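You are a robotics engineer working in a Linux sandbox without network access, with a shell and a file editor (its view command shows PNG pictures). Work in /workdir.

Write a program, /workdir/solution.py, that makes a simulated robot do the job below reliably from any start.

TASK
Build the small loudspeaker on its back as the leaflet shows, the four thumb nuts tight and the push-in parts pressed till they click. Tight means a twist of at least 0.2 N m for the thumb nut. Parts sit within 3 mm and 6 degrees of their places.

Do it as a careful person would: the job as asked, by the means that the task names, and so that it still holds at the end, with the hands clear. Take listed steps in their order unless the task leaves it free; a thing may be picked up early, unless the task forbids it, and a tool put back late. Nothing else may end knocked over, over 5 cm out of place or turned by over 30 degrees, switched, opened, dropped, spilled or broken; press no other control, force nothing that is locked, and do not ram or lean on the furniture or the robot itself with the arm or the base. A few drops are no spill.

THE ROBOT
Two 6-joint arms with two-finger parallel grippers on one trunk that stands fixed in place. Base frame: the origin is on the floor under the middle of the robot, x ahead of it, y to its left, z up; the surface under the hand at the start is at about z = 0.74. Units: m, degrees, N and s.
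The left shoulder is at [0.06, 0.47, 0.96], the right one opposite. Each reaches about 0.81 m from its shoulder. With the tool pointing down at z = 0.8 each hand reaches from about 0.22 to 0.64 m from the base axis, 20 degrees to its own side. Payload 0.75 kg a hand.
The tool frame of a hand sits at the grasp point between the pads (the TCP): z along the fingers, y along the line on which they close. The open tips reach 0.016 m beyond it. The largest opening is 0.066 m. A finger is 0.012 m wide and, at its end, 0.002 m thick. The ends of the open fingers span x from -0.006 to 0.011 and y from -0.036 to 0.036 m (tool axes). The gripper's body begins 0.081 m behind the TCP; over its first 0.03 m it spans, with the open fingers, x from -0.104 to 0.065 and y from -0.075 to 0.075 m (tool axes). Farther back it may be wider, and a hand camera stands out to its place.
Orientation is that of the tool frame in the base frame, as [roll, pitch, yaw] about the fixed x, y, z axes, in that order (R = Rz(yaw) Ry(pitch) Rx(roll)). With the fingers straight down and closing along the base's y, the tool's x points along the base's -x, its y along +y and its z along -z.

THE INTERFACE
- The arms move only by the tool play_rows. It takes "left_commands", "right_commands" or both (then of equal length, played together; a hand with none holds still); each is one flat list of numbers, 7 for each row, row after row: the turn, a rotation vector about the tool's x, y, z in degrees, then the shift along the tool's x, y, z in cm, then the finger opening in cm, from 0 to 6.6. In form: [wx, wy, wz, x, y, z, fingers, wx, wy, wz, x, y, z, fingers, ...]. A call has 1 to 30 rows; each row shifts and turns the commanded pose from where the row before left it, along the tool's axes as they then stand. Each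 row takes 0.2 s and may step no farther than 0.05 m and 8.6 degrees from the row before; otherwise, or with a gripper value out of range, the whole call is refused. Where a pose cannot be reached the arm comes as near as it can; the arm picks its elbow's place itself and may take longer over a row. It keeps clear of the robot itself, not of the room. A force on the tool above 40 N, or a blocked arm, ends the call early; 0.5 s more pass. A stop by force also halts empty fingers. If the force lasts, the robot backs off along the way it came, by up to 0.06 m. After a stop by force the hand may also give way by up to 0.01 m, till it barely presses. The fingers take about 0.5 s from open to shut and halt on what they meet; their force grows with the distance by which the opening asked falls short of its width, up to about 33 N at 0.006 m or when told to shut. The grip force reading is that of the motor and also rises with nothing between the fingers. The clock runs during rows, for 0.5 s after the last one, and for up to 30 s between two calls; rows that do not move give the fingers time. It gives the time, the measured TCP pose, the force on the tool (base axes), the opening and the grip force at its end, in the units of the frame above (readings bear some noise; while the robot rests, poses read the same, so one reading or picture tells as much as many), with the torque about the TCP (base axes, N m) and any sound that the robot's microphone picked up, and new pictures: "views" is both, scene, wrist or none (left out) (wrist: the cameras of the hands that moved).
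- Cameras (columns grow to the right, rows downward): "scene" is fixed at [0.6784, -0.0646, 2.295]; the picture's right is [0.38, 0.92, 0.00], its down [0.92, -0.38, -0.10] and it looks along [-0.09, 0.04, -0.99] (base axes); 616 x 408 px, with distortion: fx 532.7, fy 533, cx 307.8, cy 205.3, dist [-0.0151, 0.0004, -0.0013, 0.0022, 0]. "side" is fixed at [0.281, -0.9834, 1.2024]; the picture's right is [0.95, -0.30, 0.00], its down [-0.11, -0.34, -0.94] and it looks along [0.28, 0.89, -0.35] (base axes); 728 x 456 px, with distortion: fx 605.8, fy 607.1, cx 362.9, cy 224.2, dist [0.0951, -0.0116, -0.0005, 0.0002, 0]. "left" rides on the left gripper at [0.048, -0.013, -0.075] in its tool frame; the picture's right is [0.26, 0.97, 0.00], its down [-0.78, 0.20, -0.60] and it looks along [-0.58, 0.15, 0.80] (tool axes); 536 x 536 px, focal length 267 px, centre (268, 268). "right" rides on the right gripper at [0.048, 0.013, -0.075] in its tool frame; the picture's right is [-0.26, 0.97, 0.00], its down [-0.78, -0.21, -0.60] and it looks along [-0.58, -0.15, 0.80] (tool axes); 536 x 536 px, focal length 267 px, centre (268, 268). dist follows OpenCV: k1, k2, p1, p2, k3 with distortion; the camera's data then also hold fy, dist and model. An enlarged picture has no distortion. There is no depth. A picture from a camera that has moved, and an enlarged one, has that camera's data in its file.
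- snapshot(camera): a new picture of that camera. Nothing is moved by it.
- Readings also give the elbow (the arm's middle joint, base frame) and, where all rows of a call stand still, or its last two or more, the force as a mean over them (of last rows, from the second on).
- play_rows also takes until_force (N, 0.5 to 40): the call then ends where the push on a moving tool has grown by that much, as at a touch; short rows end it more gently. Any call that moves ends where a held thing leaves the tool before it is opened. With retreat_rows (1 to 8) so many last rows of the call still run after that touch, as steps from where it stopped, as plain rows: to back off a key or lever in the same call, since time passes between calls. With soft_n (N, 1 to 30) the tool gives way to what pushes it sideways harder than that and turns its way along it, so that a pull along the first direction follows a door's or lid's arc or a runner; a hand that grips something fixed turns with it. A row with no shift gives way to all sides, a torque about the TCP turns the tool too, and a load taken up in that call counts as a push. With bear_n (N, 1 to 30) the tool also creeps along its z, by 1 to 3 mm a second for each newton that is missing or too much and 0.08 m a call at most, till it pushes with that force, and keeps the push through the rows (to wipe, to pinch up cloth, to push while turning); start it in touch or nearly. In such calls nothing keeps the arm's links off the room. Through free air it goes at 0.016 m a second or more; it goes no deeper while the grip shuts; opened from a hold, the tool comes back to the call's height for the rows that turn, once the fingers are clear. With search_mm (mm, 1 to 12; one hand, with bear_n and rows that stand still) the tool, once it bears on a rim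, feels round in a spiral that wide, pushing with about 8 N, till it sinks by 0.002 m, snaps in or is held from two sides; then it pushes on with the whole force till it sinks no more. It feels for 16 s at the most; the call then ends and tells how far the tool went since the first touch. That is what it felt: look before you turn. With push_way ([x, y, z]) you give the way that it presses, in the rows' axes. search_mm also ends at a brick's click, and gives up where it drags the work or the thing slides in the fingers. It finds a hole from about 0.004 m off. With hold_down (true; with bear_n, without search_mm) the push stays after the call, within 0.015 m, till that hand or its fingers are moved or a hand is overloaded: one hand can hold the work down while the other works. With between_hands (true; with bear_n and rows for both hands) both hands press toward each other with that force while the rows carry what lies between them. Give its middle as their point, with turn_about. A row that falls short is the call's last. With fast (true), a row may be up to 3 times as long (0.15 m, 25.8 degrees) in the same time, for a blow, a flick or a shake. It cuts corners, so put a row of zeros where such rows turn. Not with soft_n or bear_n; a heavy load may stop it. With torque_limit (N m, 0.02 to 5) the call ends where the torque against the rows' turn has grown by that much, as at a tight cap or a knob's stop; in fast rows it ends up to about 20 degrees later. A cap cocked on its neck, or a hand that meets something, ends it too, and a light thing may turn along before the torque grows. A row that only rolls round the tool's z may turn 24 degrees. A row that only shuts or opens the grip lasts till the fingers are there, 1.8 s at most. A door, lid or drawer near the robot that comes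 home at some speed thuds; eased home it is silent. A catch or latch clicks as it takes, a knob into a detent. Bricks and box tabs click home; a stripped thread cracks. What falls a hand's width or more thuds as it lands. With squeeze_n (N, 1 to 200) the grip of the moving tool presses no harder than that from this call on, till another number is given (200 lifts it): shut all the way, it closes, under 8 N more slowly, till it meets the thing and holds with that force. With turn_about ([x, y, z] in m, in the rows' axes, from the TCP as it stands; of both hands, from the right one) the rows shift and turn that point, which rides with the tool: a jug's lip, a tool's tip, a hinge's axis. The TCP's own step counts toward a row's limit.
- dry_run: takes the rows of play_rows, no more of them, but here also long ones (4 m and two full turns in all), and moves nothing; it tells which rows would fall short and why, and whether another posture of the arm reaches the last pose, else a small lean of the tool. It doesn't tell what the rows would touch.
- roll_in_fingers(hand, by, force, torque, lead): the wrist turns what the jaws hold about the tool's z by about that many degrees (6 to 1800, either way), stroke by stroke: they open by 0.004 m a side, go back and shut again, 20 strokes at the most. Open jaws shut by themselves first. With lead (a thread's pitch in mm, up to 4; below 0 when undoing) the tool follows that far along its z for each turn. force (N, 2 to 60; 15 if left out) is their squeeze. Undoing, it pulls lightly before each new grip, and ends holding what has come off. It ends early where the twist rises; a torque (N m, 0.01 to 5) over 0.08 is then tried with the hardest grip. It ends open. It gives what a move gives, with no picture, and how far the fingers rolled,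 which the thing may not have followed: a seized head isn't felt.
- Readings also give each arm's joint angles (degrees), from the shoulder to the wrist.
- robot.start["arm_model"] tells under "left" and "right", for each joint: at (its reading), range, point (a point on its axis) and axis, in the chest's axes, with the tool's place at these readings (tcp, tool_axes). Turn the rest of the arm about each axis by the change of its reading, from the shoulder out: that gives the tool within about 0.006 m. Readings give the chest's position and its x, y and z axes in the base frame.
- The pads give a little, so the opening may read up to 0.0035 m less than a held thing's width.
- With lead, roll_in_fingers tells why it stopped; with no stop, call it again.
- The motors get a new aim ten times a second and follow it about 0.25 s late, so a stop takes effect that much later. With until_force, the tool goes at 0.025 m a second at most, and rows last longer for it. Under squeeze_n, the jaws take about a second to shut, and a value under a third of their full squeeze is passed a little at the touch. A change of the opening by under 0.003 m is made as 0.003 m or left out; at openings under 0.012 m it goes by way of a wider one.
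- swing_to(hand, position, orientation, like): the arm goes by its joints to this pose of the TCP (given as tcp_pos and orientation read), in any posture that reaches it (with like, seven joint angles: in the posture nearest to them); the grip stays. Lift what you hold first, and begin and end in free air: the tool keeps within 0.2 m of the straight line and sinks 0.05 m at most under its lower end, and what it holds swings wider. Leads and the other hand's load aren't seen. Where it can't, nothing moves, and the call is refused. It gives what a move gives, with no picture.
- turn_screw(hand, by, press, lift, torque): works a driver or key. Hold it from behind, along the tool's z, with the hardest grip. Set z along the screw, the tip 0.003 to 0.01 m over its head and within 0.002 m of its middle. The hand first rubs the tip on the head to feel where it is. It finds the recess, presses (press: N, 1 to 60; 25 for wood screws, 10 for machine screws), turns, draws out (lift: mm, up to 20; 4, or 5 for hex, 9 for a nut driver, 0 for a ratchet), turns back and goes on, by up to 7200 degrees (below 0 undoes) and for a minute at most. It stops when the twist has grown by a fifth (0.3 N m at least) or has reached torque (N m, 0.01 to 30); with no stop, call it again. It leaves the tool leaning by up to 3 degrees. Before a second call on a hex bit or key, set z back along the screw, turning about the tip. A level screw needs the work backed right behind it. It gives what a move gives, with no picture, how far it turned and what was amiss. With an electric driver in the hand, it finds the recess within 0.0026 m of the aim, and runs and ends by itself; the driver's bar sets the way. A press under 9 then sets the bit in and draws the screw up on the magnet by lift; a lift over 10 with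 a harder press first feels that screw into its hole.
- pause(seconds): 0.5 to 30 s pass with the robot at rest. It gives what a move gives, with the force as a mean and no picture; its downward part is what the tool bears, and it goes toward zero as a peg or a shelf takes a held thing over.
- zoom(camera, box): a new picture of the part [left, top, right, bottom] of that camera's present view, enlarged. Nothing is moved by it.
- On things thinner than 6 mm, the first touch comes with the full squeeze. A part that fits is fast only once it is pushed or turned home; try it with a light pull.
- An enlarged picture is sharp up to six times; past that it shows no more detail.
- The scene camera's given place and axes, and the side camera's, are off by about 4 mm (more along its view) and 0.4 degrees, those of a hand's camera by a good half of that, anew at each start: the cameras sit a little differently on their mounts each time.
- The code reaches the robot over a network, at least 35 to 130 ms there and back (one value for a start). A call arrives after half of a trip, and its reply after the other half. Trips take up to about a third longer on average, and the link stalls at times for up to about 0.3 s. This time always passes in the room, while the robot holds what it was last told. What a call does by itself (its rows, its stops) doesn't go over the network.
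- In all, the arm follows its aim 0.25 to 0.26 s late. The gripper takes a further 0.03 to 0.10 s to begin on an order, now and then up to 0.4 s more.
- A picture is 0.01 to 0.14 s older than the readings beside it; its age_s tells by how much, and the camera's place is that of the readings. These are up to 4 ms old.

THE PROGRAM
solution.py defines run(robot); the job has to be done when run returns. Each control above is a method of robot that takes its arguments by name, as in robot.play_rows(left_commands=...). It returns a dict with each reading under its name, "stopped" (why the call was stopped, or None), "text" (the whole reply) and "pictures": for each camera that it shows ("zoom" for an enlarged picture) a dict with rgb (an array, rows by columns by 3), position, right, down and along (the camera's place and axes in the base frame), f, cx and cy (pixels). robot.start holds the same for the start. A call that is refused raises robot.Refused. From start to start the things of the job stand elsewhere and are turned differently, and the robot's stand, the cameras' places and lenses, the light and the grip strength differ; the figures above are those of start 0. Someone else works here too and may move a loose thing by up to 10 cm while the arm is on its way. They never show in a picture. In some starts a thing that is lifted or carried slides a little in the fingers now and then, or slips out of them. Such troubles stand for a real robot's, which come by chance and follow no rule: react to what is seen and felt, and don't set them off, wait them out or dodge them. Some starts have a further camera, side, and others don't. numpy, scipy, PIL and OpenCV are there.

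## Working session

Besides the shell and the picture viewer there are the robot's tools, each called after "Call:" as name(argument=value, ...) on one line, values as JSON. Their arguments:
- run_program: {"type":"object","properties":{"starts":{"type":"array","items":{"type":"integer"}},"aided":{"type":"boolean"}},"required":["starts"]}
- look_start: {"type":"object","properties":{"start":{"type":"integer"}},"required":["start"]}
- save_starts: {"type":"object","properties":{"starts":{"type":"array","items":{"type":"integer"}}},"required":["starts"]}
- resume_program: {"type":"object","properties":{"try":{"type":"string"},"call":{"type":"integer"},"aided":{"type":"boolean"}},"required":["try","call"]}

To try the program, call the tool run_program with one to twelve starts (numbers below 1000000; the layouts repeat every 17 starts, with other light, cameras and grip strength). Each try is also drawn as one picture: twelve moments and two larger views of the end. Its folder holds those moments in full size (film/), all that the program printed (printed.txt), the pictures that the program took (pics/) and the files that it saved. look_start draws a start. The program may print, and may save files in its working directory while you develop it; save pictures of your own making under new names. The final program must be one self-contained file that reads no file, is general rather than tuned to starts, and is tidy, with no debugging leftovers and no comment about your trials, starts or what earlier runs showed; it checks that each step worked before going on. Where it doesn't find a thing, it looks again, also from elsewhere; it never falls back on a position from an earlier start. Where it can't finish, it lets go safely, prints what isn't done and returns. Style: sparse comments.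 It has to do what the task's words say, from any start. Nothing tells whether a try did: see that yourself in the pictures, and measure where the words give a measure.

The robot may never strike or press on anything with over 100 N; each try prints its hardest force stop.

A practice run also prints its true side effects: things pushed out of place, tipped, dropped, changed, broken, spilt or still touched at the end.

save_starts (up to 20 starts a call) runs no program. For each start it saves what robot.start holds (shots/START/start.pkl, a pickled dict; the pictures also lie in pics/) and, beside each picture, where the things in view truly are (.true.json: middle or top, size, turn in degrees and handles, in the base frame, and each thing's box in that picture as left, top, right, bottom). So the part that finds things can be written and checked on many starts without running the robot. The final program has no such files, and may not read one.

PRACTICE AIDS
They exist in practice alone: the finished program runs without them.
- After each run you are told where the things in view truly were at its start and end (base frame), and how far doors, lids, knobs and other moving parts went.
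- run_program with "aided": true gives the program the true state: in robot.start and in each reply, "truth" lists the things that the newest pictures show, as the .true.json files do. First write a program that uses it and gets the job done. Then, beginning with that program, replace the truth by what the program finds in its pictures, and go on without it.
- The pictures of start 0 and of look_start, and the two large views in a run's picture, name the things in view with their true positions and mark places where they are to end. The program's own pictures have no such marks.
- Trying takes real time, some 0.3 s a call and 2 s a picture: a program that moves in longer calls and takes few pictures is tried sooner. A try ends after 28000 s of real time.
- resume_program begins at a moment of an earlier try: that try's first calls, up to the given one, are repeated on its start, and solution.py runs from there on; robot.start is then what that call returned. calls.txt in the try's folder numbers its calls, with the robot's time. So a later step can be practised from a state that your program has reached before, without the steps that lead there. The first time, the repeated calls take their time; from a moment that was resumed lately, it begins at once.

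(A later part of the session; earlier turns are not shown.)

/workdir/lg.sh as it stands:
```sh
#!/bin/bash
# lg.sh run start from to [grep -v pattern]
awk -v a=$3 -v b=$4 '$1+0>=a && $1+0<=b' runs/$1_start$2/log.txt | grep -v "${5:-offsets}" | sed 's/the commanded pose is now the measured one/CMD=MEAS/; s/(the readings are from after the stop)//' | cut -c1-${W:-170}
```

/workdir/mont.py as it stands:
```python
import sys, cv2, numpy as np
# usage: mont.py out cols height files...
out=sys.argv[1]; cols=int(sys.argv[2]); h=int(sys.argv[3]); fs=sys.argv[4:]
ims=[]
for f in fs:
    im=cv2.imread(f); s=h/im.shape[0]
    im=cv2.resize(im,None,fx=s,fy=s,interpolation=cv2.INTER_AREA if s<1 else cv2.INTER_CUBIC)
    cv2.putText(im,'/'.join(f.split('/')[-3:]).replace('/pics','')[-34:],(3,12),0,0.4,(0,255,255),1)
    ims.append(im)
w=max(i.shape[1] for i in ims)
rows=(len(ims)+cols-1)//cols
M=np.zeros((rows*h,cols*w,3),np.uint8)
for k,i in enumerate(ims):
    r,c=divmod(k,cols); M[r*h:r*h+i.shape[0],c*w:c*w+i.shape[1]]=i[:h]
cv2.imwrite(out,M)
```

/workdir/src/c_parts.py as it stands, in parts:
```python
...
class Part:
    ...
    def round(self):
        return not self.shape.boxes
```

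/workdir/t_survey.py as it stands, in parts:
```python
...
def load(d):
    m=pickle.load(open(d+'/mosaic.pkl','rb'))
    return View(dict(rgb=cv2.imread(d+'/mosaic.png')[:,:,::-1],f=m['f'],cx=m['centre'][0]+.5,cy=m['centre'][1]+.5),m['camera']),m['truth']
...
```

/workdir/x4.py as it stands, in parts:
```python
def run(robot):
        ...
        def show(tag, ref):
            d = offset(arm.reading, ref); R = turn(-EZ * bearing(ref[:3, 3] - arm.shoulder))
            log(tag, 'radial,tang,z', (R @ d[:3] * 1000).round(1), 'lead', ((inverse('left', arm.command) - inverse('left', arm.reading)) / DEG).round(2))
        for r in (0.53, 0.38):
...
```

```bash
cd /workdir; paste -d'|' <(grep -v "descend miss" runs/022_start35/log.txt | sed 's/radial,tang,z //' | cut -c1-100) <(grep -v "descend miss" runs/022_start36/log.txt | sed 's/.*radial,tang,z //'| cut -c1-100) | sed 's/  */ /g'
```

```text
4 desc [0. 0. 0.] lead [-0.16 -0.35 0.34 -0.14 -0.61 -0.03]|[0. 0. 0.] lead [-0.05 -0.55 -0.06 -0.22 -0.07 -0.22]
5 still [-0.9 -0.3 -1.1] lead [-0.12 -0.28 -0. -0.14 -0.44 -0.09]|[-0.7 -0.2 -1.2] lead [-0.03 -0.54 -0.3 -0.22 0.07 -0.2 ]
6 wiggle 0.5 [-1.5 -1.2 -3.9] lead [-0.1 -0.45 -0.24 0.06 -0.23 -0.12]|[-2.3 -0.9 -2.7] lead [-0.03 -0.57 -0.55 -0.02 -0.06 0.05]
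7 wiggle 3 [-1.5 -1.4 -5.5] lead [-0.08 -0.52 -0.44 0.07 0.04 0.1 ]|[-1.8 -0.8 -2.6] lead [-0.03 -0.6 -0.48 -0.01 -0. 0.15]
8 wiggle 12 [-0.9 -1. -5.8] lead [-0.13 -0.53 -0.48 0.07 0.29 0.35]|[-1.5 -0.7 -3. ] lead [-0.01 -0.77 -0.24 -0.11 -0.16 0.49]
9 long 20 [-0.6 -1.3 -5.9] lead [-0.13 -0.59 -0.38 0.17 0.26 0.53]|[-0.4 -1. -2.1] lead [ 0.02 -0.89 0.14 -0.11 -0.33 0.92]
10 step (1, 0, 0) [ 0.6 -0.2 -0.6] lead [-0.07 -0.61 -0.46 0.07 -0.04 0.31]|[ 0.8 -0.1 -0.6] lead [ 0.04 -0.54 -0.59 -0.12 0.16 0.44]
11 step (0, 1, 0) [ 1.4 0.1 -0.7] lead [ 0.11 -0.64 -0.43 0.07 0.15 0.59]|[ 1.1 1.5 -0.3] lead [ 0.04 -0.59 -0.44 -0.02 0.06 0.42]
12 step (0, 0, 1) [ 0. 0.3 -0.2] lead [ 0.09 -0.72 -0.57 0.07 -0.02 0.57]|[ 0.9 1.3 -0.3] lead [ 0.03 -0.73 -0.58 0.08 0.24 0.29]
13 step (-1, 0, 0) [-1.4 1. -2.9] lead [ 0.08 -1.17 -0.29 -0.13 -0.06 0.51]|[ 0.1 1.8 -1.5] lead [ 0.05 -1.25 0.1 -0.11 -0.14 0.65]
14 step (0, -1, 0) [-1.5 0.7 -4.5] lead [-0.13 -1.24 -0.48 -0.03 0.2 0.37]|[-0.7 0.6 -4. ] lead [-0.05 -1.29 -0.31 -0.11 0.21 0.66]
15 step (0, 0, -1) [-1.7 -0.2 -5.5] lead [-0.07 -1.16 -0.43 0.07 0.07 0.21]|[-0.7 0.5 -5.1] lead [ 0.01 -1.17 -0.35 -0.22 0.24 0.44]
16 desc [0. 0. 0.] lead [-0.09 -1.21 -0.29 -0.08 0.12 -0.14]|[0. 0. 0.] lead [ 0. -1.26 0.29 -0.28 -0.19 0.06]
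17 flip none [-0.6 -0.1 10.6] lead [-0.08 -2.15 -0.43 -0.08 0.3 -0.13]|[-3.3 0. 7.2] lead [-0. -2.06 -0.77 -0.27 0.37 0.04]
18 +12 [-0.9 -0.1 18.5] lead [-0.12 -2.45 -0.68 0.02 0.45 -0.18]|[-3. -0.6 16.5] lead [-0.01 -2.44 -0.62 -0.07 0.2 -0.01]
19 +32 [ 0.1 -0.3 36.3] lead [-0.1 -2.88 -0.33 0.02 0.13 -0.16]|[-3.7 -0.7 32.1] lead [-0.01 -2.47 -1.41 -0.07 0.62 -0. ]
20 desc [0. 0. 0.] lead [-0.12 -1.87 0.75 -0.1 -0.51 -0.14]|[0. 0. 0.] lead [-0.13 -1.43 0.05 0.04 -0.18 -0.38]
21 flip sh [-0.7 -0.4 4.2] lead [-0.11 -3.12 -0.14 0. 0.14 -0.15]|[0.9 0.3 7.7] lead [-0.09 -2.8 0.07 -0.16 -0.22 -0.3 ]
22 +12 [-2.6 -0.6 12.8] lead [-0.09 -2.9 -1.2 0. 0.68 -0.14]|[-0.5 -0.4 15.8] lead [-0.02 -2.83 -0.64 -0.16 0.11 -0.23]
23 +32 [-1.1 -1. 34.3] lead [-0.05 -2.79 -1.08 0. 0.55 -0.09]|[ 1.2 -0.5 36. ] lead [-0.01 -2.93 -0.4 -0.16 -0.02 -0.23]
24 desc [0. 0. 0.] lead [-0.2 -0.46 0.45 -0.1 -0.53 -0.22]|[0. 0. 0.] lead [-0.03 -0.3 0.04 -0.23 -0.2 -0.08]
25 flip sh+w [-1.7 -0.5 0. ] lead [-0.14 -2.59 0.34 -0.1 0.02 -0.06]|[-2.6 -0.6 -0.3] lead [ 0. -2.56 0.08 -0.12 -0.09 0.02]
26 +12 [-5.6 -0.4 3. ] lead [-0.15 -2.99 -0.71 -0.1 0.15 -0.07]|[-4.7 -0.7 5.6] lead [ 0.01 -2.67 -0.89 -0.12 0.4 0.03]
27 +32 [-3.2 -0.4 23.1] lead [-0.15 -3.29 -0.14 -0.1 -0.11 -0.08]|[-4.2 -0.5 25.1] lead [-0.02 -2.53 -1.23 -0.12 0.6 -0. ]
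28 desc [0. 0. 0.] lead [-0.26 -0.44 0.43 -0.2 -0.42 -0.36]|[0. 0. 0.] lead [-0.09 -0.57 0.36 -0.18 -0.36 -0.37]
29 flip sh+e [-0.9 -0.8 -0.9] lead [-0.24 -2.65 -0.43 0. 0.44 -0.29]|[-1.5 -0.9 -0.6] lead [-0.07 -2.78 -0.44 0.02 0.26 0.01]
30 +12 [-2.4 -1.7 6.4] lead [-0.15 -2.93 -0.83 0. 0.43 -0.09]|[-1.8 -1. 8.1] lead [-0.1 -3.11 -0.48 0.12 0.13 -0.04]
31 +32 [-0.8 -2.6 25.5] lead [-0.05 -3.12 -0.67 0.01 0.35 0.01]|[-1.3 -0.8 28. ] lead [-0.11 -2.93 -0.82 0.12 0.28 -0.05]
34 desc [0. 0. 0.] lead [-0.1 -0.13 0.25 -0.32 -0.4 -0.11]|[0. 0. 0.] lead [-0.23 -0.15 0.07 -0.16 -0.19 -0.35]
35 still [-0.6 -0.1 -1.1] lead [-0.08 -0.2 0.11 -0.32 -0.29 -0.1 ]|[-0.4 -0.3 -1.2] lead [-0.19 -0.31 0.05 -0.17 -0.2 -0.3 ]
36 wiggle 0.5 [-1.8 -1.5 -3.2] lead [-0.03 -0.32 -0.18 0.03 -0.08 -0.02]|[-0.7 -1.1 -1.7] lead [-0.17 -0.3 -0.08 0.07 -0.09 0.1 ]
37 wiggle 3 [-1.9 -1.7 -3.4] lead [-0.05 -0.31 -0.23 0.15 -0.03 0.01]|[-0.9 -1.6 -2.2] lead [ 0.01 -0.33 -0.14 -0.16 0.01 0.6 ]
38 wiggle 12 [-1.5 -1.4 -3.7] lead [-0.05 -0.42 -0.15 0.03 -0.01 0.36]|[-1. -1.9 -2.9] lead [-0. -0.43 -0.16 -0.05 0.02 0.33]
39 long 20 [-1.8 -1.8 -4. ] lead [-0.05 -0.45 -0.16 0.15 -0.06 0.2 ]|[-1.1 -1.5 -3.4] lead [-0. -0.52 -0.12 -0.16 -0.01 0.88]
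40 step (1, 0, 0) [ 1. 0.2 -0.3] lead [-0.07 -0.32 -0.42 0.15 0.07 0.08]|[-0.2 -0.7 -0.4] lead [-0. -0.32 -0.51 0.07 -0.03 0.07]
41 step (0, 1, 0) [1.1 2. 0. ] lead [-0.04 -0.36 -0.3 0.14 -0.12 -0.08]|[ 0.1 1.7 -1. ] lead [-0.01 -0.38 -0.56 -0.05 0.18 0.32]
42 step (0, 0, 1) [-0. 2.2 0. ] lead [-0.03 -0.54 -0.48 0.04 -0.06 0.58]|[-0.4 1.2 -0.9] lead [ 0.06 -0.64 -0.6 -0.04 0.18 0.58]
43 step (-1, 0, 0) [-0. 2.5 -0.7] lead [-0.07 -0.88 -0.13 0.04 0.04 0.44]|[-0.6 1.6 -1.1] lead [ 0.05 -0.96 -0.18 -0.16 0.07 0.64]
44 step (0, -1, 0) [ 0.1 1.3 -0.7] lead [-0.19 -0.9 -0.11 0.04 0.03 0.52]|[-1.1 0.1 -1.1] lead [-0.02 -0.92 -0.23 -0.15 -0.01 0.66]
45 step (0, 0, -1) [ 0.6 0.2 -0.9] lead [-0.08 -0.69 -0.01 0.15 -0.08 0.17]|[-0.1 -0.5 -1.3] lead [-0.04 -0.69 -0.17 0.07 0.1 0.33]
46 desc [0. 0. 0.] lead [-0.15 -0.1 0.11 -0.39 -0.37 -0.02]|[0. 0. 0.] lead [-0.05 -0.24 0.37 -0.3 -0.39 -0.08]
47 flip none [-6.6 -1.3 2.8] lead [-0.06 -1.83 -1.18 -0.14 0.45 0.02]|[-5.4 -0.4 3.4] lead [ 0. -2.04 -0.67 -0.29 0.35 -0.04]
48 +12 [-4.4 -1.5 14.2] lead [-0.09 -2.26 -0.66 -0.03 0.17 -0.05]|[-5.4 -0.5 15.2] lead [ 0.01 -2.09 -0.63 -0.28 0.16 -0.05]
49 +32 [-3.4 -1.7 32.4] lead [-0.05 -2.39 -0.84 -0.02 0.47 -0.02]|[-5.4 -0.6 34. ] lead [ 0.03 -2.01 -0.97 -0.27 0.42 -0.04]
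50 desc [0. 0. 0.] lead [-0.05 -0.34 0.33 -0.37 -0.22 -0.06]|[0. 0. 0.] lead [ 0.01 -0.17 0.14 -0.28 -0.33 0.07]
51 flip sh [ 0.8 -0.8 0. ] lead [-0.04 -2.56 0.35 -0.13 -0.03 -0.07]|[-0. -0.9 2. ] lead [ 0.04 -1.95 -0.03 -0.05 -0.18 0.09]
52 +12 [-2.3 -1. 9.6] lead [-0.01 -2.42 -0.38 -0.13 0.16 -0.14]|[-3.8 -0.8 9.3] lead [-0.03 -2.03 -0.94 0.07 0.21 -0.04]
53 +32 [-2.1 -1. 30.5] lead [-0.01 -2.22 -0.46 -0.13 0.03 -0.16]|[-2.7 -0.7 29.3] lead [-0.05 -1.97 -0.99 0.07 0.3 -0.05]
54 desc [0. 0. 0.] lead [-0.07 -0.01 -0.08 -0.25 -0.16 0.09]|[0. 0. 0.] lead [-0.09 -0.23 0.16 -0.05 -0.17 -0.06]
55 flip sh+w [-1.7 -0.9 -0.2] lead [-0.09 -2.24 -0.1 0.1 0.27 -0.01]|[-1.5 -0.1 1.5] lead [-0.07 -2.16 0.09 -0.05 0.33 -0.04]
56 +12 [-5.3 -1. 7.7] lead [-0.07 -2.4 -0.76 0.1 0.3 0.01]|[-5.6 -0.2 8.6] lead [-0.05 -2.32 -0.75 -0.05 0.53 -0.03]
57 +32 [-4.4 -1.1 29.3] lead [-0.06 -2.23 -0.64 0.1 0. -0.07]|[-5.5 0.1 28.2] lead [-0.1 -2.17 -1.01 -0.04 0.64 0.03]
58 desc [0. 0. 0.] lead [-0.01 -0.45 0.64 -0.04 -0.55 -0. ]|[0. 0. 0.] lead [-0.05 -0.15 -0.02 -0.44 0.1 0.06]
59 flip sh+e [-0.7 -1.2 2.3] lead [ 0.17 -2.27 -0.12 -0.04 0.13 0.28]|[-2.3 -0.8 1.1] lead [-0.03 -2.26 -0.61 -0.21 0.1 0.05]
60 +12 [-3.5 -1.4 10.8] lead [ 0.2 -2.36 -0.73 -0.04 0.24 0.3 ]|[-1.7 -0.8 12.9] lead [-0.04 -2.22 -0.69 -0.2 0.24 0.04]
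61 +32 [-1.9 -1.2 30.2] lead [ 0.17 -2.5 -0.64 -0.04 0.28 0.27]|[-0.6 -0.7 32.8] lead [-0.04 -2.25 -0.65 -0.2 0.23 0.02]
62 about {} [-1.6 -1. 5.6] lead [ 0.31 -1.42 -0.98 -0.02 0.16 -109. ]|[-1. -3.2 4.4] lead [ 0.28 -1.35 -0.96 0.12 0.3 -109.28]
63 back {} [-0.7 0.2 6.7] lead [ 0.14 -1.33 -0.86 -0.04 0.23 -0.76]|[-0.7 -0.4 5.1] lead [-0.03 -1.26 -0.94 -0.08 0.34 -0.91]
64 about {'fast': True} [-0.4 -1.2 -0.9] lead [ 0.33 -1.36 -1. -0.05 0.36 -108.86]|[-0. -2.6 -0.1] lead [ 0.35 -1.26 -0.96 -0.05 0.37 -109.05]
65 back {'fast': True} [0.1 0.1 1.2] lead [ 0.07 -1.26 -0.71 0.07 0.01 -0.67]|[ 0.8 -1.4 1.8] lead [ 0.13 -1.21 -0.65 0.02 0.09 -0.49]
66 shift ok|66 shift ok
```

```bash
cd /workdir; cat > /tmp/q.py <<'E'
import json,glob
for n in range(17):
    th={(t['name'],tuple(t['centre'])):t for f in glob.glob(f'/workdir/shots/{n}/pics/*.true.json') for t in json.load(open(f))['things']}
    print(n,[(t['name'][-6:],t['yaw']) for t in th.values() if t['name'] in('level knob','tweeter','woofer')])
f=glob.glob('/workdir/shots/3/pics/*scene.true.json')[0]; j=json.load(open(f)); print(j.keys()); print([t for t in j['things'] if t['name'] in ('level knob','baffle rest')]); print({k:v for k,v in j.items() if k!='things'})
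E
python3 /tmp/q.py; ls pics | head -30; ls runs | head -30
```

```text
0 [('woofer', -1.0), ('weeter', 87.0), ('l knob', 12.0)]
1 [('woofer', -42.0), ('weeter', -110.0), ('l knob', 5.0)]
2 [('woofer', 174.0), ('weeter', 14.0), ('l knob', 3.0)]
3 [('woofer', 75.0), ('weeter', 19.0), ('l knob', 71.0)]
4 [('woofer', 28.0), ('weeter', 0.0), ('l knob', 58.0)]
5 [('woofer', 36.0), ('weeter', -62.0), ('l knob', -49.0)]
6 [('woofer', -79.0), ('weeter', -84.0), ('l knob', 74.0)]
7 [('woofer', -21.0), ('weeter', 84.0), ('l knob', -5.0)]
8 [('woofer', 86.0), ('weeter', -29.0), ('l knob', -36.0)]
9 [('woofer', -156.0), ('weeter', 1.0), ('l knob', 90.0)]
10 [('woofer', -81.0), ('weeter', 91.0), ('l knob', 163.0)]
11 [('woofer', -108.0), ('weeter', -170.0), ('l knob', -157.0)]
12 [('woofer', 90.0), ('weeter', -9.0), ('l knob', -147.0)]
13 [('woofer', -74.0), ('weeter', -145.0), ('l knob', 157.0)]
14 [('woofer', -83.0), ('weeter', 100.0), ('l knob', -137.0)]
15 [('woofer', -174.0), ('weeter', 97.0), ('l knob', 7.0)]
16 [('woofer', -17.0), ('weeter', -2.0), ('l knob', -79.0)]
dict_keys(['time_s', 'things'])
[{'name': 'level knob', 'centre': [0.345, -0.133, 0.749], 'size': [0.017, 0.017, 0.019], 'yaw': 71.0, 'tilt': 0, 'foot_top_z': [0.74, 0.759], 'box': [395, 199, 401, 206]}]
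{'time_s': 0.0}
002_start0
003_start0
004_start1
004_start13
004_start3
005_start7
006_start14
007_start13
008_start1
008_start13
008_start4
008_start7
008_start9
009_start2
010_start14
010_start9
011_start14
011_start9
012_start9
013_start9
014_start9
015_start9
016_start9
017_start9
018_start9
019_start18
019_start19
019_start20
019_start21
019_start22
```

```bash
cd /workdir; ls runs/002_start0/pics runs/003_start0/pics | head -60 | tr '\n' ' '; python3 - <<'E'
import glob,json
for f in sorted(glob.glob('/workdir/runs/00[23]_start0/pics/*zoom.json')):
    j=json.load(open(f)); print(f[14:],round(j['f']),j['position'])
E
```

```text
runs/002_start0/pics: 000_left.json 000_left.png 000_right.json 000_right.png 000_scene.json 000_scene.png 000_side.json 000_side.png 001_zoom.json 001_zoom.png 002_zoom.json 002_zoom.png 003_zoom.json 003_zoom.png 004_zoom.json 004_zoom.png 005_zoom.json 005_zoom.png 006_zoom.json 006_zoom.png  runs/003_start0/pics: 000_left.json 000_left.png 000_right.json 000_right.png 000_scene.json 000_scene.png 000_side.json 000_side.png 007_left.json 007_left.png 008_zoom.json 008_zoom.png 009_zoom.json 009_zoom.png 010_zoom.json 010_zoom.png 011_zoom.json 011_zoom.png 012_zoom.json 012_zoom.png 013_zoom.json 013_zoom.png 014_zoom.json 014_zoom.png 015_zoom.json 015_zoom.png 016_zoom.json 016_zoom.png 017_zoom.json 017_zoom.png 018_zoom.json 018_zoom.png 019_zoom.json 019_zoom.png 002_start0/pics/001_zoom.json 573 [0.3213, 0.1851, 1.1102]
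002_start0/pics/002_zoom.json 1452 [0.6784, -0.0646, 2.295]
002_start0/pics/003_zoom.json 1681 [0.6784, -0.0646, 2.295]
002_start0/pics/004_zoom.json 1813 [0.6784, -0.0646, 2.295]
002_start0/pics/005_zoom.json 1460 [0.6784, -0.0646, 2.295]
002_start0/pics/006_zoom.json 1317 [0.281, -0.9834, 1.2024]
003_start0/pics/008_zoom.json 1024 [0.418, 0.0607, 1.0572]
003_start0/pics/009_zoom.json 1024 [0.418, 0.0607, 1.0572]
003_start0/pics/010_zoom.json 1024 [0.418, 0.0607, 1.0572]
003_start0/pics/011_zoom.json 1024 [0.418, 0.0607, 1.0572]
003_start0/pics/012_zoom.json 1024 [0.418, 0.0607, 1.0572]
003_start0/pics/013_zoom.json 1024 [0.418, 0.0607, 1.0572]
003_start0/pics/014_zoom.json 1024 [0.418, 0.0607, 1.0572]
003_start0/pics/015_zoom.json 1024 [0.418, 0.0607, 1.0572]
003_start0/pics/016_zoom.json 1024 [0.418, 0.0607, 1.0572]
003_start0/pics/017_zoom.json 1024 [0.4179, 0.0607, 1.0572]
003_start0/pics/018_zoom.json 1024 [0.4179, 0.0607, 1.0572]
003_start0/pics/019_zoom.json 1024 [0.4179, 0.0607, 1.0572]
```

```bash
cd /workdir; python3 mont.py /tmp/m.png 4 330 runs/003_start0/pics/0{08,09,10,11,12,13,14,15,16,17,18,19}_zoom.png
```

```text
(no output)
```

View /tmp/m.png

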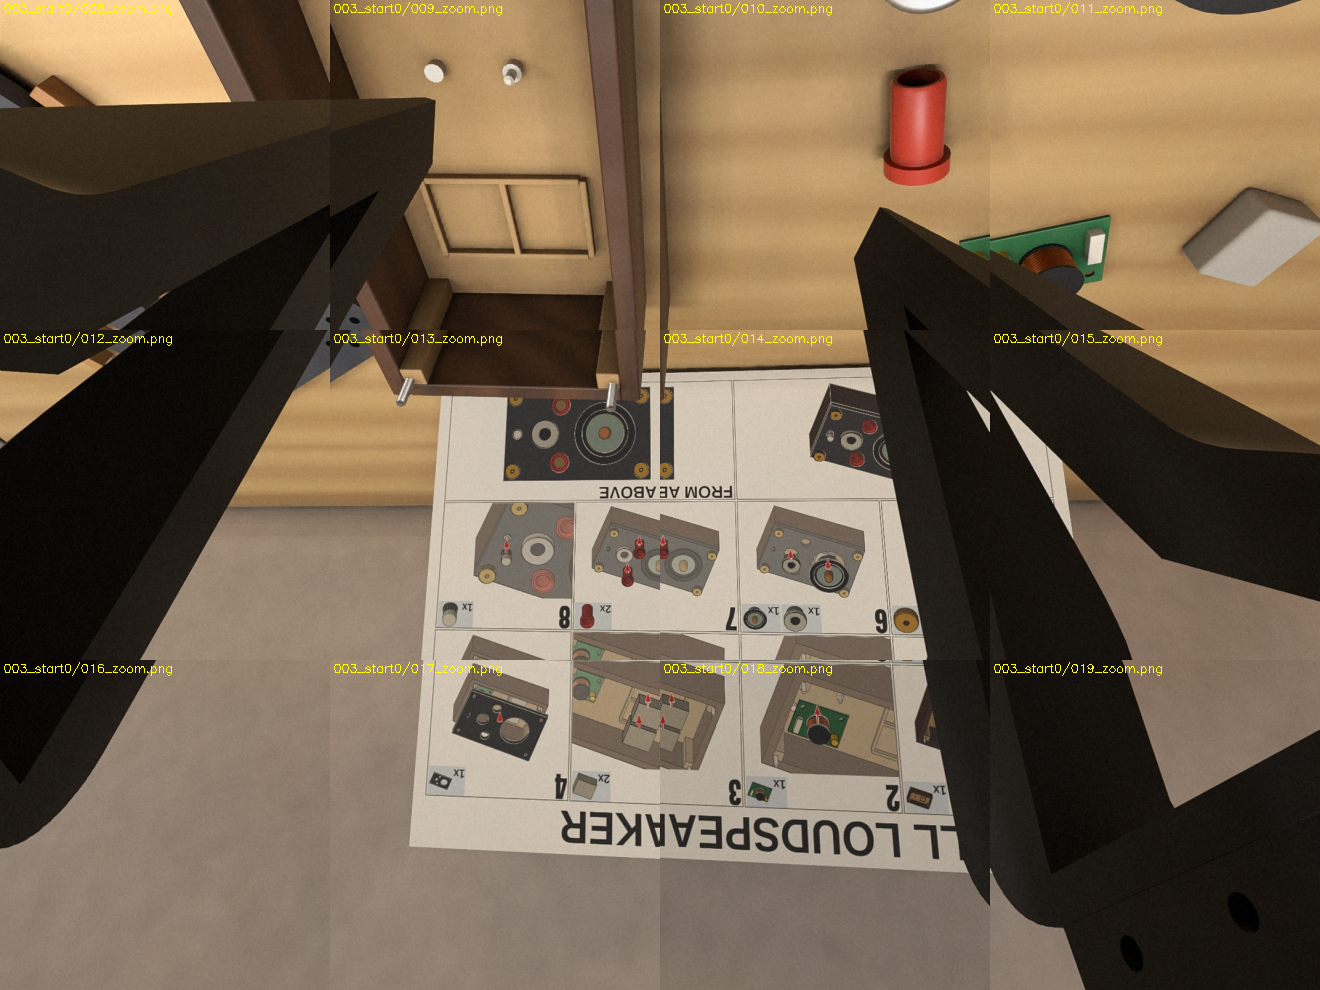

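```bash
cd /workdir; for p in "39 375" "40 339" "37 296" "44 269" "41 354"; do set -- $p; echo "== $1"; W=130 ./lg.sh 021 $1 $(($2-4)) $(($2+1)) "offsets\|cand \|descend\|TROUBLE"  ; done
```

```text
== 39
371 fit 124 nut q 0.87 n 94 [2.0 -0.8 0.8] [1.2 0.9 0.1]
371 hold nut [-1.4  0.7 16.7] [-0.025  0.001 -1.   ]
371 fit 125 baffle q 0.94 n 203 [0.3 1.0 -0.1] [0.1 -0.0 -0.0]
371 ALIGN nut 1 [-0.3 0.5 -0.8] [-0.2 0.1 0.2]
371 TRUTH nut [0.233, 0.164, 0.841] 110.0 2 [0.833, 0.848]
372 call l 481.6 [229.5 161.2 846.5] 24.3 [2.9, -0.7, 15.1] 0.03 21.5
373 call l 484.0 [230.6 162.4 848.8] 24.3 [-3.0, 5.8, 0.9] -0.01 156.6
374 call l 487.6 [230.7 162.1 849. ] 24.6 [-3.7, 6.9, 0.1] -0.05 -156.2
375 fit 126 nut q 0.73 n 94 [-2.5 1.7 0.8] [0.4 0.2 0.1]
375 fit 127 nut q 0.83 n 93 [-3.8 2.4 -0.4] [1.4 2.9 0.3]
375 hold nut [-2.4  0.3 16.6] [ 0.007  0.007 -1.   ]
375 fit 128 baffle q 0.93 n 154 [-0.8 0.9 0.3] [0.1 0.1 0.2]
375 NUT ON [0.2 3.0 8.7] [0.9 0.7 -177.7]
375 TRUTH nut [0.231, 0.167, 0.839] -73.0 2 [0.832, 0.847]
376 call l 488.9 [229.4 163.9 880.2] 24.6 [-1.2, -0.7, -8.2] 0.02 -156.9
== 40
335 fit 116 nut q 0.98 n 96 [1.8 -2.8 0.9] [1.3 1.2 0.1]
335 hold nut [-3.1  0.4 14.6] [-0.036  0.005 -0.999]
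335 fit 117 baffle q 0.86 n 246 [0.2 -0.2 0.5] [-0.1 -0.0 0.0]
335 ALIGN nut 4 [0.7 -0.2 0.9] [0.0 0.1 -0.2]
335 TRUTH nut [0.247, 0.165, 0.842] -176.0 2 [0.835, 0.85]
336 call l 465.3 [243.5 162.3 845.2] 24.1 [1.5, 0.9, 14.5] 0.03 -1.3
337 call l 467.8 [244.8 162.4 848.9] 24.1 [-2.8, 2.5, 0.4] -0.07 155.3
338 call l 471.6 [245.1 161.9 849.2] 24.5 [-1.4, 3.6, -0.6] 0.04 -156.6
339 fit 118 nut q 0.81 n 91 [-2.4 2.1 0.8] [0.3 0.7 -0.0]
339 hold nut [-3.  -0.1 14.6] [ 0.007 -0.007 -1.   ]
339 fit 119 baffle q 0.95 n 159 [0.5 0.6 0.5] [0.1 0.0 -0.2]
339 NUT ON [-2.1 2.1 9.7] [-0.3 -1.6 -155.3]
339 TRUTH nut [0.244, 0.169, 0.84] 23.0 3 [0.833, 0.848]
340 call l 472.9 [244.3 163.4 880.6] 24.5 [-0.4, 0.8, -8.1] -0.05 -157.3
== 37
292 fit 113 nut q 0.95 n 92 [0.0 0.8 0.1] [0.7 1.1 0.0]
292 hold nut [ 2.6  0.5 17.1] [-0.025  0.005 -1.   ]
292 fit 114 baffle q 0.8 n 221 [0.2 0.4 0.8] [-0.0 -0.1 0.0]
292 ALIGN nut 2 [0.2 1.1 -0.9] [-0.1 -0.1 -0.3]
292 TRUTH nut [0.239, 0.171, 0.841] 20.0 2 [0.833, 0.849]
293 call l 408.8 [236.9 168.3 854. ] 24.1 [2.9, -1.3, 5.3] -0.08 9.8
294 fit 115 nut q 0.92 n 93 [0.0 0.7 0.1] [0.7 1.0 0.0]
294 hold nut [ 2.6  0.5 17.2] [-0.024  0.003 -1.   ]
294 fit 116 baffle q 0.78 n 218 [0.1 0.3 0.7] [0.0 -0.0 -0.0]
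294 ALIGN nut 3 [-0.6 -0.5 -0.3] [0.2 -0.1 0.0]
294 TRUTH nut [0.238, 0.17, 0.842] 20.0 2 [0.834, 0.849]
295 call l 410.3 [236.9 168.1 849.4] 24.1 [0.2, 1.7, 17.6] -0.03 9.8
296 call l 412.6 [233.2 169.3 849.6] 0.0 [-0.2, 0.0, 1.9] -0.04 123.3 stopped in row 7 (left hand): the held thing left the tool; 
297 call l 413.4 [232.7 169.  849.6] 11.9 [-1.1, -1.1, 2.1] 0.01 123.2
== 44
265 call r 341.0 [347.8 -89.3 850.4] 24.1 [2.3, 2.5, 4.8] -0.05 -61.4
266 fit 122 nut q 0.8 n 88 [-0.1 0.7 0.2] [-0.3 0.2 -0.0]
266 hold nut [-0.5 -0.2 17.7] [-0.003 -0.007 -1.   ]
266 fit 123 baffle q 0.84 n 308 [-0.1 -0.1 0.3] [-0.1 -0.0 -0.0]
266 ALIGN nut 6 [-1.5 0.8 -1.1] [0.2 0.1 -0.1]
266 TRUTH nut [0.345, -0.087, 0.842] 49.0 0 [0.835, 0.849]
267 call r 343.4 [347.8 -88.3 851. ] 24.1 [1.4, 2.4, 3.6] -0.08 -61.4
268 call r 344.6 [347.8 -89.1 844.9] 24.1 [3.7, 5.8, 11.9] -0.04 -61.4
269 call r 346.9 [348.1 -88.6 846.2] 0.0 [-2.4, -2.6, -0.5] 0.01 -156.7 stopped in row 6 (right hand): the held thing left the too
270 call r 347.9 [348.  -88.9 846.3] 11.8 [-2.1, -2.4, -0.9] 0.04 -156.7
== 41
350 fit 122 nut q 0.8 n 88 [-0.6 0.8 -0.3] [0.5 -0.3 -0.1]
350 hold nut [ 1.5 -0.4 17.3] [-0.011 -0.006 -1.   ]
350 fit 123 baffle q 0.74 n 291 [0.5 0.4 0.9] [-0.1 0.0 -0.0]
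350 ALIGN nut 0 [-0.9 1.3 46.1] [2.0 1.2 -0.1]
350 TRUTH nut [0.296, 0.175, 0.889] 37.0 1 [0.881, 0.896]
351 call l 446.6 [296.5 172.  856.8] 24.1 [0.8, -2.0, 5.4] -0.03 -25.3
352 fit 124 nut q 0.93 n 88 [-0.7 1.0 -0.3] [0.7 0.0 -0.1]
352 hold nut [ 1.6 -0.4 17.3] [-0.016 -0.002 -1.   ]
352 fit 125 baffle q 0.77 n 278 [-0.1 -0.1 0.7] [-0.1 -0.0 -0.1]
352 ALIGN nut 1 [0.1 -0.5 2.2] [0.1 0.2 -0.1]
352 TRUTH nut [0.297, 0.173, 0.845] 37.0 2 [0.837, 0.852]
353 call l 448.4 [296.7 171.4 848.9] 24.1 [1.2, 0.1, 15.5] -0.03 -25.3
354 call l 450.8 [290.9 171.  849. ] 0.0 [1.7, -2.9, 1.0] 0.02 86.1 stopped in row 7 (left hand): the held thing left the tool; CM
355 call l 451.8 [290.8 171.1 849. ] 12.1 [0.7, -1.2, 0.4] -0.01 86.1
```

```bash
cd /workdir; for d in runs/021*; do grep -h -A2 "SEATED" $d/log.txt | grep -v "^--" | awk '{ $1=""; printf "%s", $0; if (NR%3==0) print "" }' | sed 's/SEATED //; s/TRUTH [a-z]* //g; s/\[0.74, 0.831\]//' ; done | cut -c1-170; cat sim_plan.py
```

```text
 board 0.884 [0.1 -0.3 0.5] [-0.2 -0.2 0.1] [0.294, 0.09, 0.77] 89.0 0 [0.757, 0.782] [0.292, 0.019, 0.785] 89.0 0 
 board 0.882 [-2.0 -1.6 4.2] [-6.3 2.2 -4.7] [0.298, -0.02, 0.774] -96.0 7 [0.756, 0.791] [0.302, 0.053, 0.785] -92.0 0 
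 block 0.824 [0.1 -1.2 -0.7] [0.1 -0.0 -0.0] [0.281, 0.102, 0.762] -92.0 0 [0.75, 0.774] [0.302, 0.053, 0.785] -92.0 0 
 block 0.813 [0.4 -0.3 2.4] [-1.9 1.4 -1.8] [0.328, 0.101, 0.765] -92.0 7 [0.75, 0.78] [0.302, 0.053, 0.785] -92.0 0 
 baffle 0.745 [0.1 -0.1 0.2] [-0.1 0.0 0.0] [0.304, 0.049, 0.824] -92.0 0 [0.812, 0.835] [0.303, 0.05, 0.785] -92.0 0 
 board 0.925 [0.0 -0.4 0.8] [0.1 0.0 0.1] [0.297, -0.019, 0.77] -92.0 0 [0.757, 0.782] [0.299, 0.054, 0.785] -92.0 0 
 block 0.864 [-0.7 -0.0 -1.1] [0.0 -0.7 -0.4] [0.276, 0.105, 0.762] -92.0 0 [0.75, 0.774] [0.299, 0.055, 0.785] -92.0 0 
 block 0.946 [0.0 1.5 -0.5] [-0.2 1.0 -0.3] [0.324, 0.105, 0.762] 88.0 0 [0.75, 0.774] [0.299, 0.055, 0.785] -92.0 0 
 baffle 0.785 [0.0 -0.0 0.1] [-0.0 -0.1 0.0] [0.299, 0.054, 0.824] -92.0 0 [0.812, 0.835] [0.299, 0.054, 0.785] -92.0 0 
 board 0.873 [-0.0 0.2 0.4] [0.2 -0.1 0.4] [0.297, -0.015, 0.77] -94.0 0 [0.757, 0.782] [0.303, 0.056, 0.785] -94.0 0 
 block 0.841 [-0.8 -0.7 -0.8] [0.3 -0.9 0.7] [0.282, 0.107, 0.762] 87.0 0 [0.75, 0.774] [0.302, 0.057, 0.785] -94.0 0 
 block 0.754 [0.7 -1.2 -0.8] [-0.6 -4.4 0.1] [0.331, 0.104, 0.765] 86.0 9 [0.75, 0.78] [0.302, 0.057, 0.785] -94.0 0 
 baffle 0.777 [0.0 0.0 0.0] [-0.0 -0.1 -0.0] [0.302, 0.053, 0.824] -94.0 0 [0.812, 0.835] [0.301, 0.052, 0.785] -94.0 0 
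 board 0.951 [-0.0 -0.2 -0.6] [0.3 -0.2 -0.8] [0.296, -0.023, 0.769] -91.0 0 [0.756, 0.781] [0.297, 0.049, 0.785] -91.0 0 
 block 0.851 [-0.5 0.2 -0.9] [-0.1 -0.6 -0.0] [0.274, 0.102, 0.762] 89.0 0 [0.75, 0.774] [0.297, 0.052, 0.785] -91.0 0 
 block 0.794 [0.8 -0.3 -0.5] [-0.0 0.6 0.5] [0.322, 0.102, 0.762] 90.0 0 [0.75, 0.774] [0.297, 0.053, 0.785] -91.0 0 
 baffle 0.839 [0.0 -0.1 0.1] [-0.1 0.0 0.0] [0.295, 0.048, 0.824] -91.0 0 [0.812, 0.835] [0.296, 0.049, 0.785] -91.0 0 
 board 0.943 [-0.2 0.3 0.7] [0.2 -0.1 0.7] [0.301, -0.023, 0.77] -92.0 0 [0.757, 0.782] [0.305, 0.049, 0.785] -93.0 0 
 block 0.865 [-0.7 0.6 -1.0] [-0.5 -0.8 -0.1] [0.283, 0.101, 0.762] 87.0 0 [0.75, 0.774] [0.305, 0.05, 0.785] -93.0 0 
 block 0.791 [0.6 0.1 -0.9] [-1.0 -4.5 1.6] [0.332, 0.098, 0.765] -92.0 9 [0.75, 0.78] [0.305, 0.05, 0.785] -93.0 0 
 baffle 0.797 [0.0 0.0 0.1] [0.0 0.0 -0.0] [0.304, 0.048, 0.824] -93.0 0 [0.812, 0.835] [0.304, 0.048, 0.785] -93.0 0 
 board 0.879 [-0.3 -0.0 0.7] [0.3 0.0 0.1] [0.313, -0.022, 0.77] -104.0 0 [0.757, 0.782] [0.331, 0.047, 0.785] -104.0 0 
 block 0.815 [-1.1 -0.2 -1.2] [0.1 -0.0 -0.6] [0.319, 0.101, 0.762] 75.0 0 [0.75, 0.774] [0.331, 0.047, 0.785] -104.0 0 
 block 0.751 [0.4 -0.8 2.7] [-1.0 1.8 -0.9] [0.366, 0.089, 0.765] -104.0 7 [0.75, 0.78] [0.331, 0.047, 0.785] -104.0 0 
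 baffle 0.785 [0.0 -0.0 0.1] [-0.0 -0.1 0.0] [0.332, 0.047, 0.824] -104.0 0 [0.812, 0.835] [0.331, 0.047, 0.785] -104.0 0 
 board 0.892 [-0.2 -0.6 0.3] [-0.5 -0.0 -0.1] [0.301, 0.103, 0.77] 93.0 0 [0.757, 0.782] [0.305, 0.032, 0.785] 93.0 0 
 block 0.823 [-2.0 1.8 4.1] [-0.9 4.3 0.2] [0.328, -0.009, 0.765] -87.0 9 [0.75, 0.78] [0.304, 0.039, 0.785] 93.0 0 
 block 0.883 [-0.2 1.0 -0.2] [1.2 4.4 -0.3] [0.282, -0.011, 0.765] 92.0 9 [0.75, 0.78] [0.304, 0.039, 0.785] 93.0 0 
 board 0.885 [0.3 -0.0 0.4] [-0.3 -0.2 0.0] [0.297, 0.093, 0.77] 87.0 0 [0.757, 0.782] [0.294, 0.021, 0.785] 87.0 0 
 block 0.92 [0.6 1.0 0.1] [-0.6 0.8 -0.1] [0.313, -0.025, 0.762] 86.0 0 [0.75, 0.774] [0.292, 0.027, 0.785] 87.0 0 
 block 0.883 [-0.4 -1.1 -0.3] [0.0 -1.2 0.4] [0.263, -0.017, 0.762] -94.0 0 [0.75, 0.774] [0.291, 0.032, 0.785] 86.0 0 
 baffle 0.824 [0.0 0.0 0.1] [0.0 0.1 0.0] [0.291, 0.032, 0.824] 86.0 0 [0.812, 0.835] [0.291, 0.032, 0.785] 86.0 0 
 board 0.886 [0.2 -0.5 0.6] [0.2 0.0 -0.4] [0.3, -0.021, 0.77] -91.0 0 [0.757, 0.782] [0.3, 0.051, 0.785] -90.0 0 
 block 0.85 [-1.6 0.6 1.0] [0.8 1.5 -0.3] [0.277, 0.102, 0.762] 89.0 0 [0.75, 0.774] [0.3, 0.051, 0.785] -90.0 0 
 block 0.857 [0.7 0.8 -0.6] [-0.3 1.3 0.5] [0.325, 0.102, 0.762] -90.0 0 [0.75, 0.774] [0.3, 0.051, 0.785] -90.0 0 
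exec(open('dev.py').read())
log=lambda *a:None
ims=[]
for n in [int(a) for a in sys.argv[1:]] or range(17):
    t0=time.time(); R=FakeRobot(n); arms=[Arm(R,h) for h in HANDS]; B=Bench(arms); B.parts=true_parts(n); cab=B.of_kind('cabinet')[0]
    first=[Part(p.kind,p.pose) for p in B.parts]; goal=B.site(cab); B.reserved=B.swept(cab,goal); out=[]; lines=[(B.reserved,(200,200,0))]
    def move(p,fit):
        o=B.relay(p,fit)
        if o is None: out.append(p.kind+':NONE%d'%len(B.varied_grasps(p))); return False
        g,rest=o; out.append(f'{p.kind}>{g.arm.side[0]}{abs(g.tilt)/DEG:.0f}'+(f'({g.grip.penalty})' if g.grip.penalty else '')); lines.append(([p.place,rest[:3,3]],COL[p.kind])); p.pose=rest; p.visited.append(p.place); return True
    for p in B.in_the_way(B.reserved):
        move(p,list({a for k,s in SEATS if k==p.kind for a in B.fitters(k,goal,np.array(s)*MM)}))
    for k in range(4):
        if norm(offset(goal,cab.pose))<.01: break
        o=B.haul(cab,goal)
        if o is None: out.append('HAUL NONE'); cab.pose=goal; break
        out.append(f'haul:{o[0].arm.side[0]}{len(o[1])}'); cab.pose=o[1][-1]
    B.reserved=None
    for kind,seat in SEATS:
        seat=np.array(seat)*MM; fit=B.fitters(kind,cab.pose,seat)
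        for k in range(5):
            if not B.loose(kind): out.append(kind+' missing'); break
            p=min(B.loose(kind),key=lambda p:B.work_left(p.place,p.pose[:3,2],fit)); g=B.direct(p,cab.pose,seat)
            if g: p.seat=B.seat_for(p,g,cab.pose,seat)[1]; p.pose=cab.pose@p.seat; out.append(kind.upper()[:2]+g.arm.side[0]); break
            if not move(p,fit): break
        else: out.append(kind+':LOOP')
        if kind=='baffle' and p.seat is None: p.seat=pose(seat); p.pose=cab.pose@p.seat
    print(n,goal[:2,3],round(bearing(goal[:2,0])/DEG),'turn',round(offset(goal,first[[p.kind for p in first].index('cabinet')].pose)[5]/DEG),' '.join(out),round(time.time()-t0),'s')
    ims.append(plan_picture(first+[cab],lines,label=str(n)))
sheet(ims,4)
```

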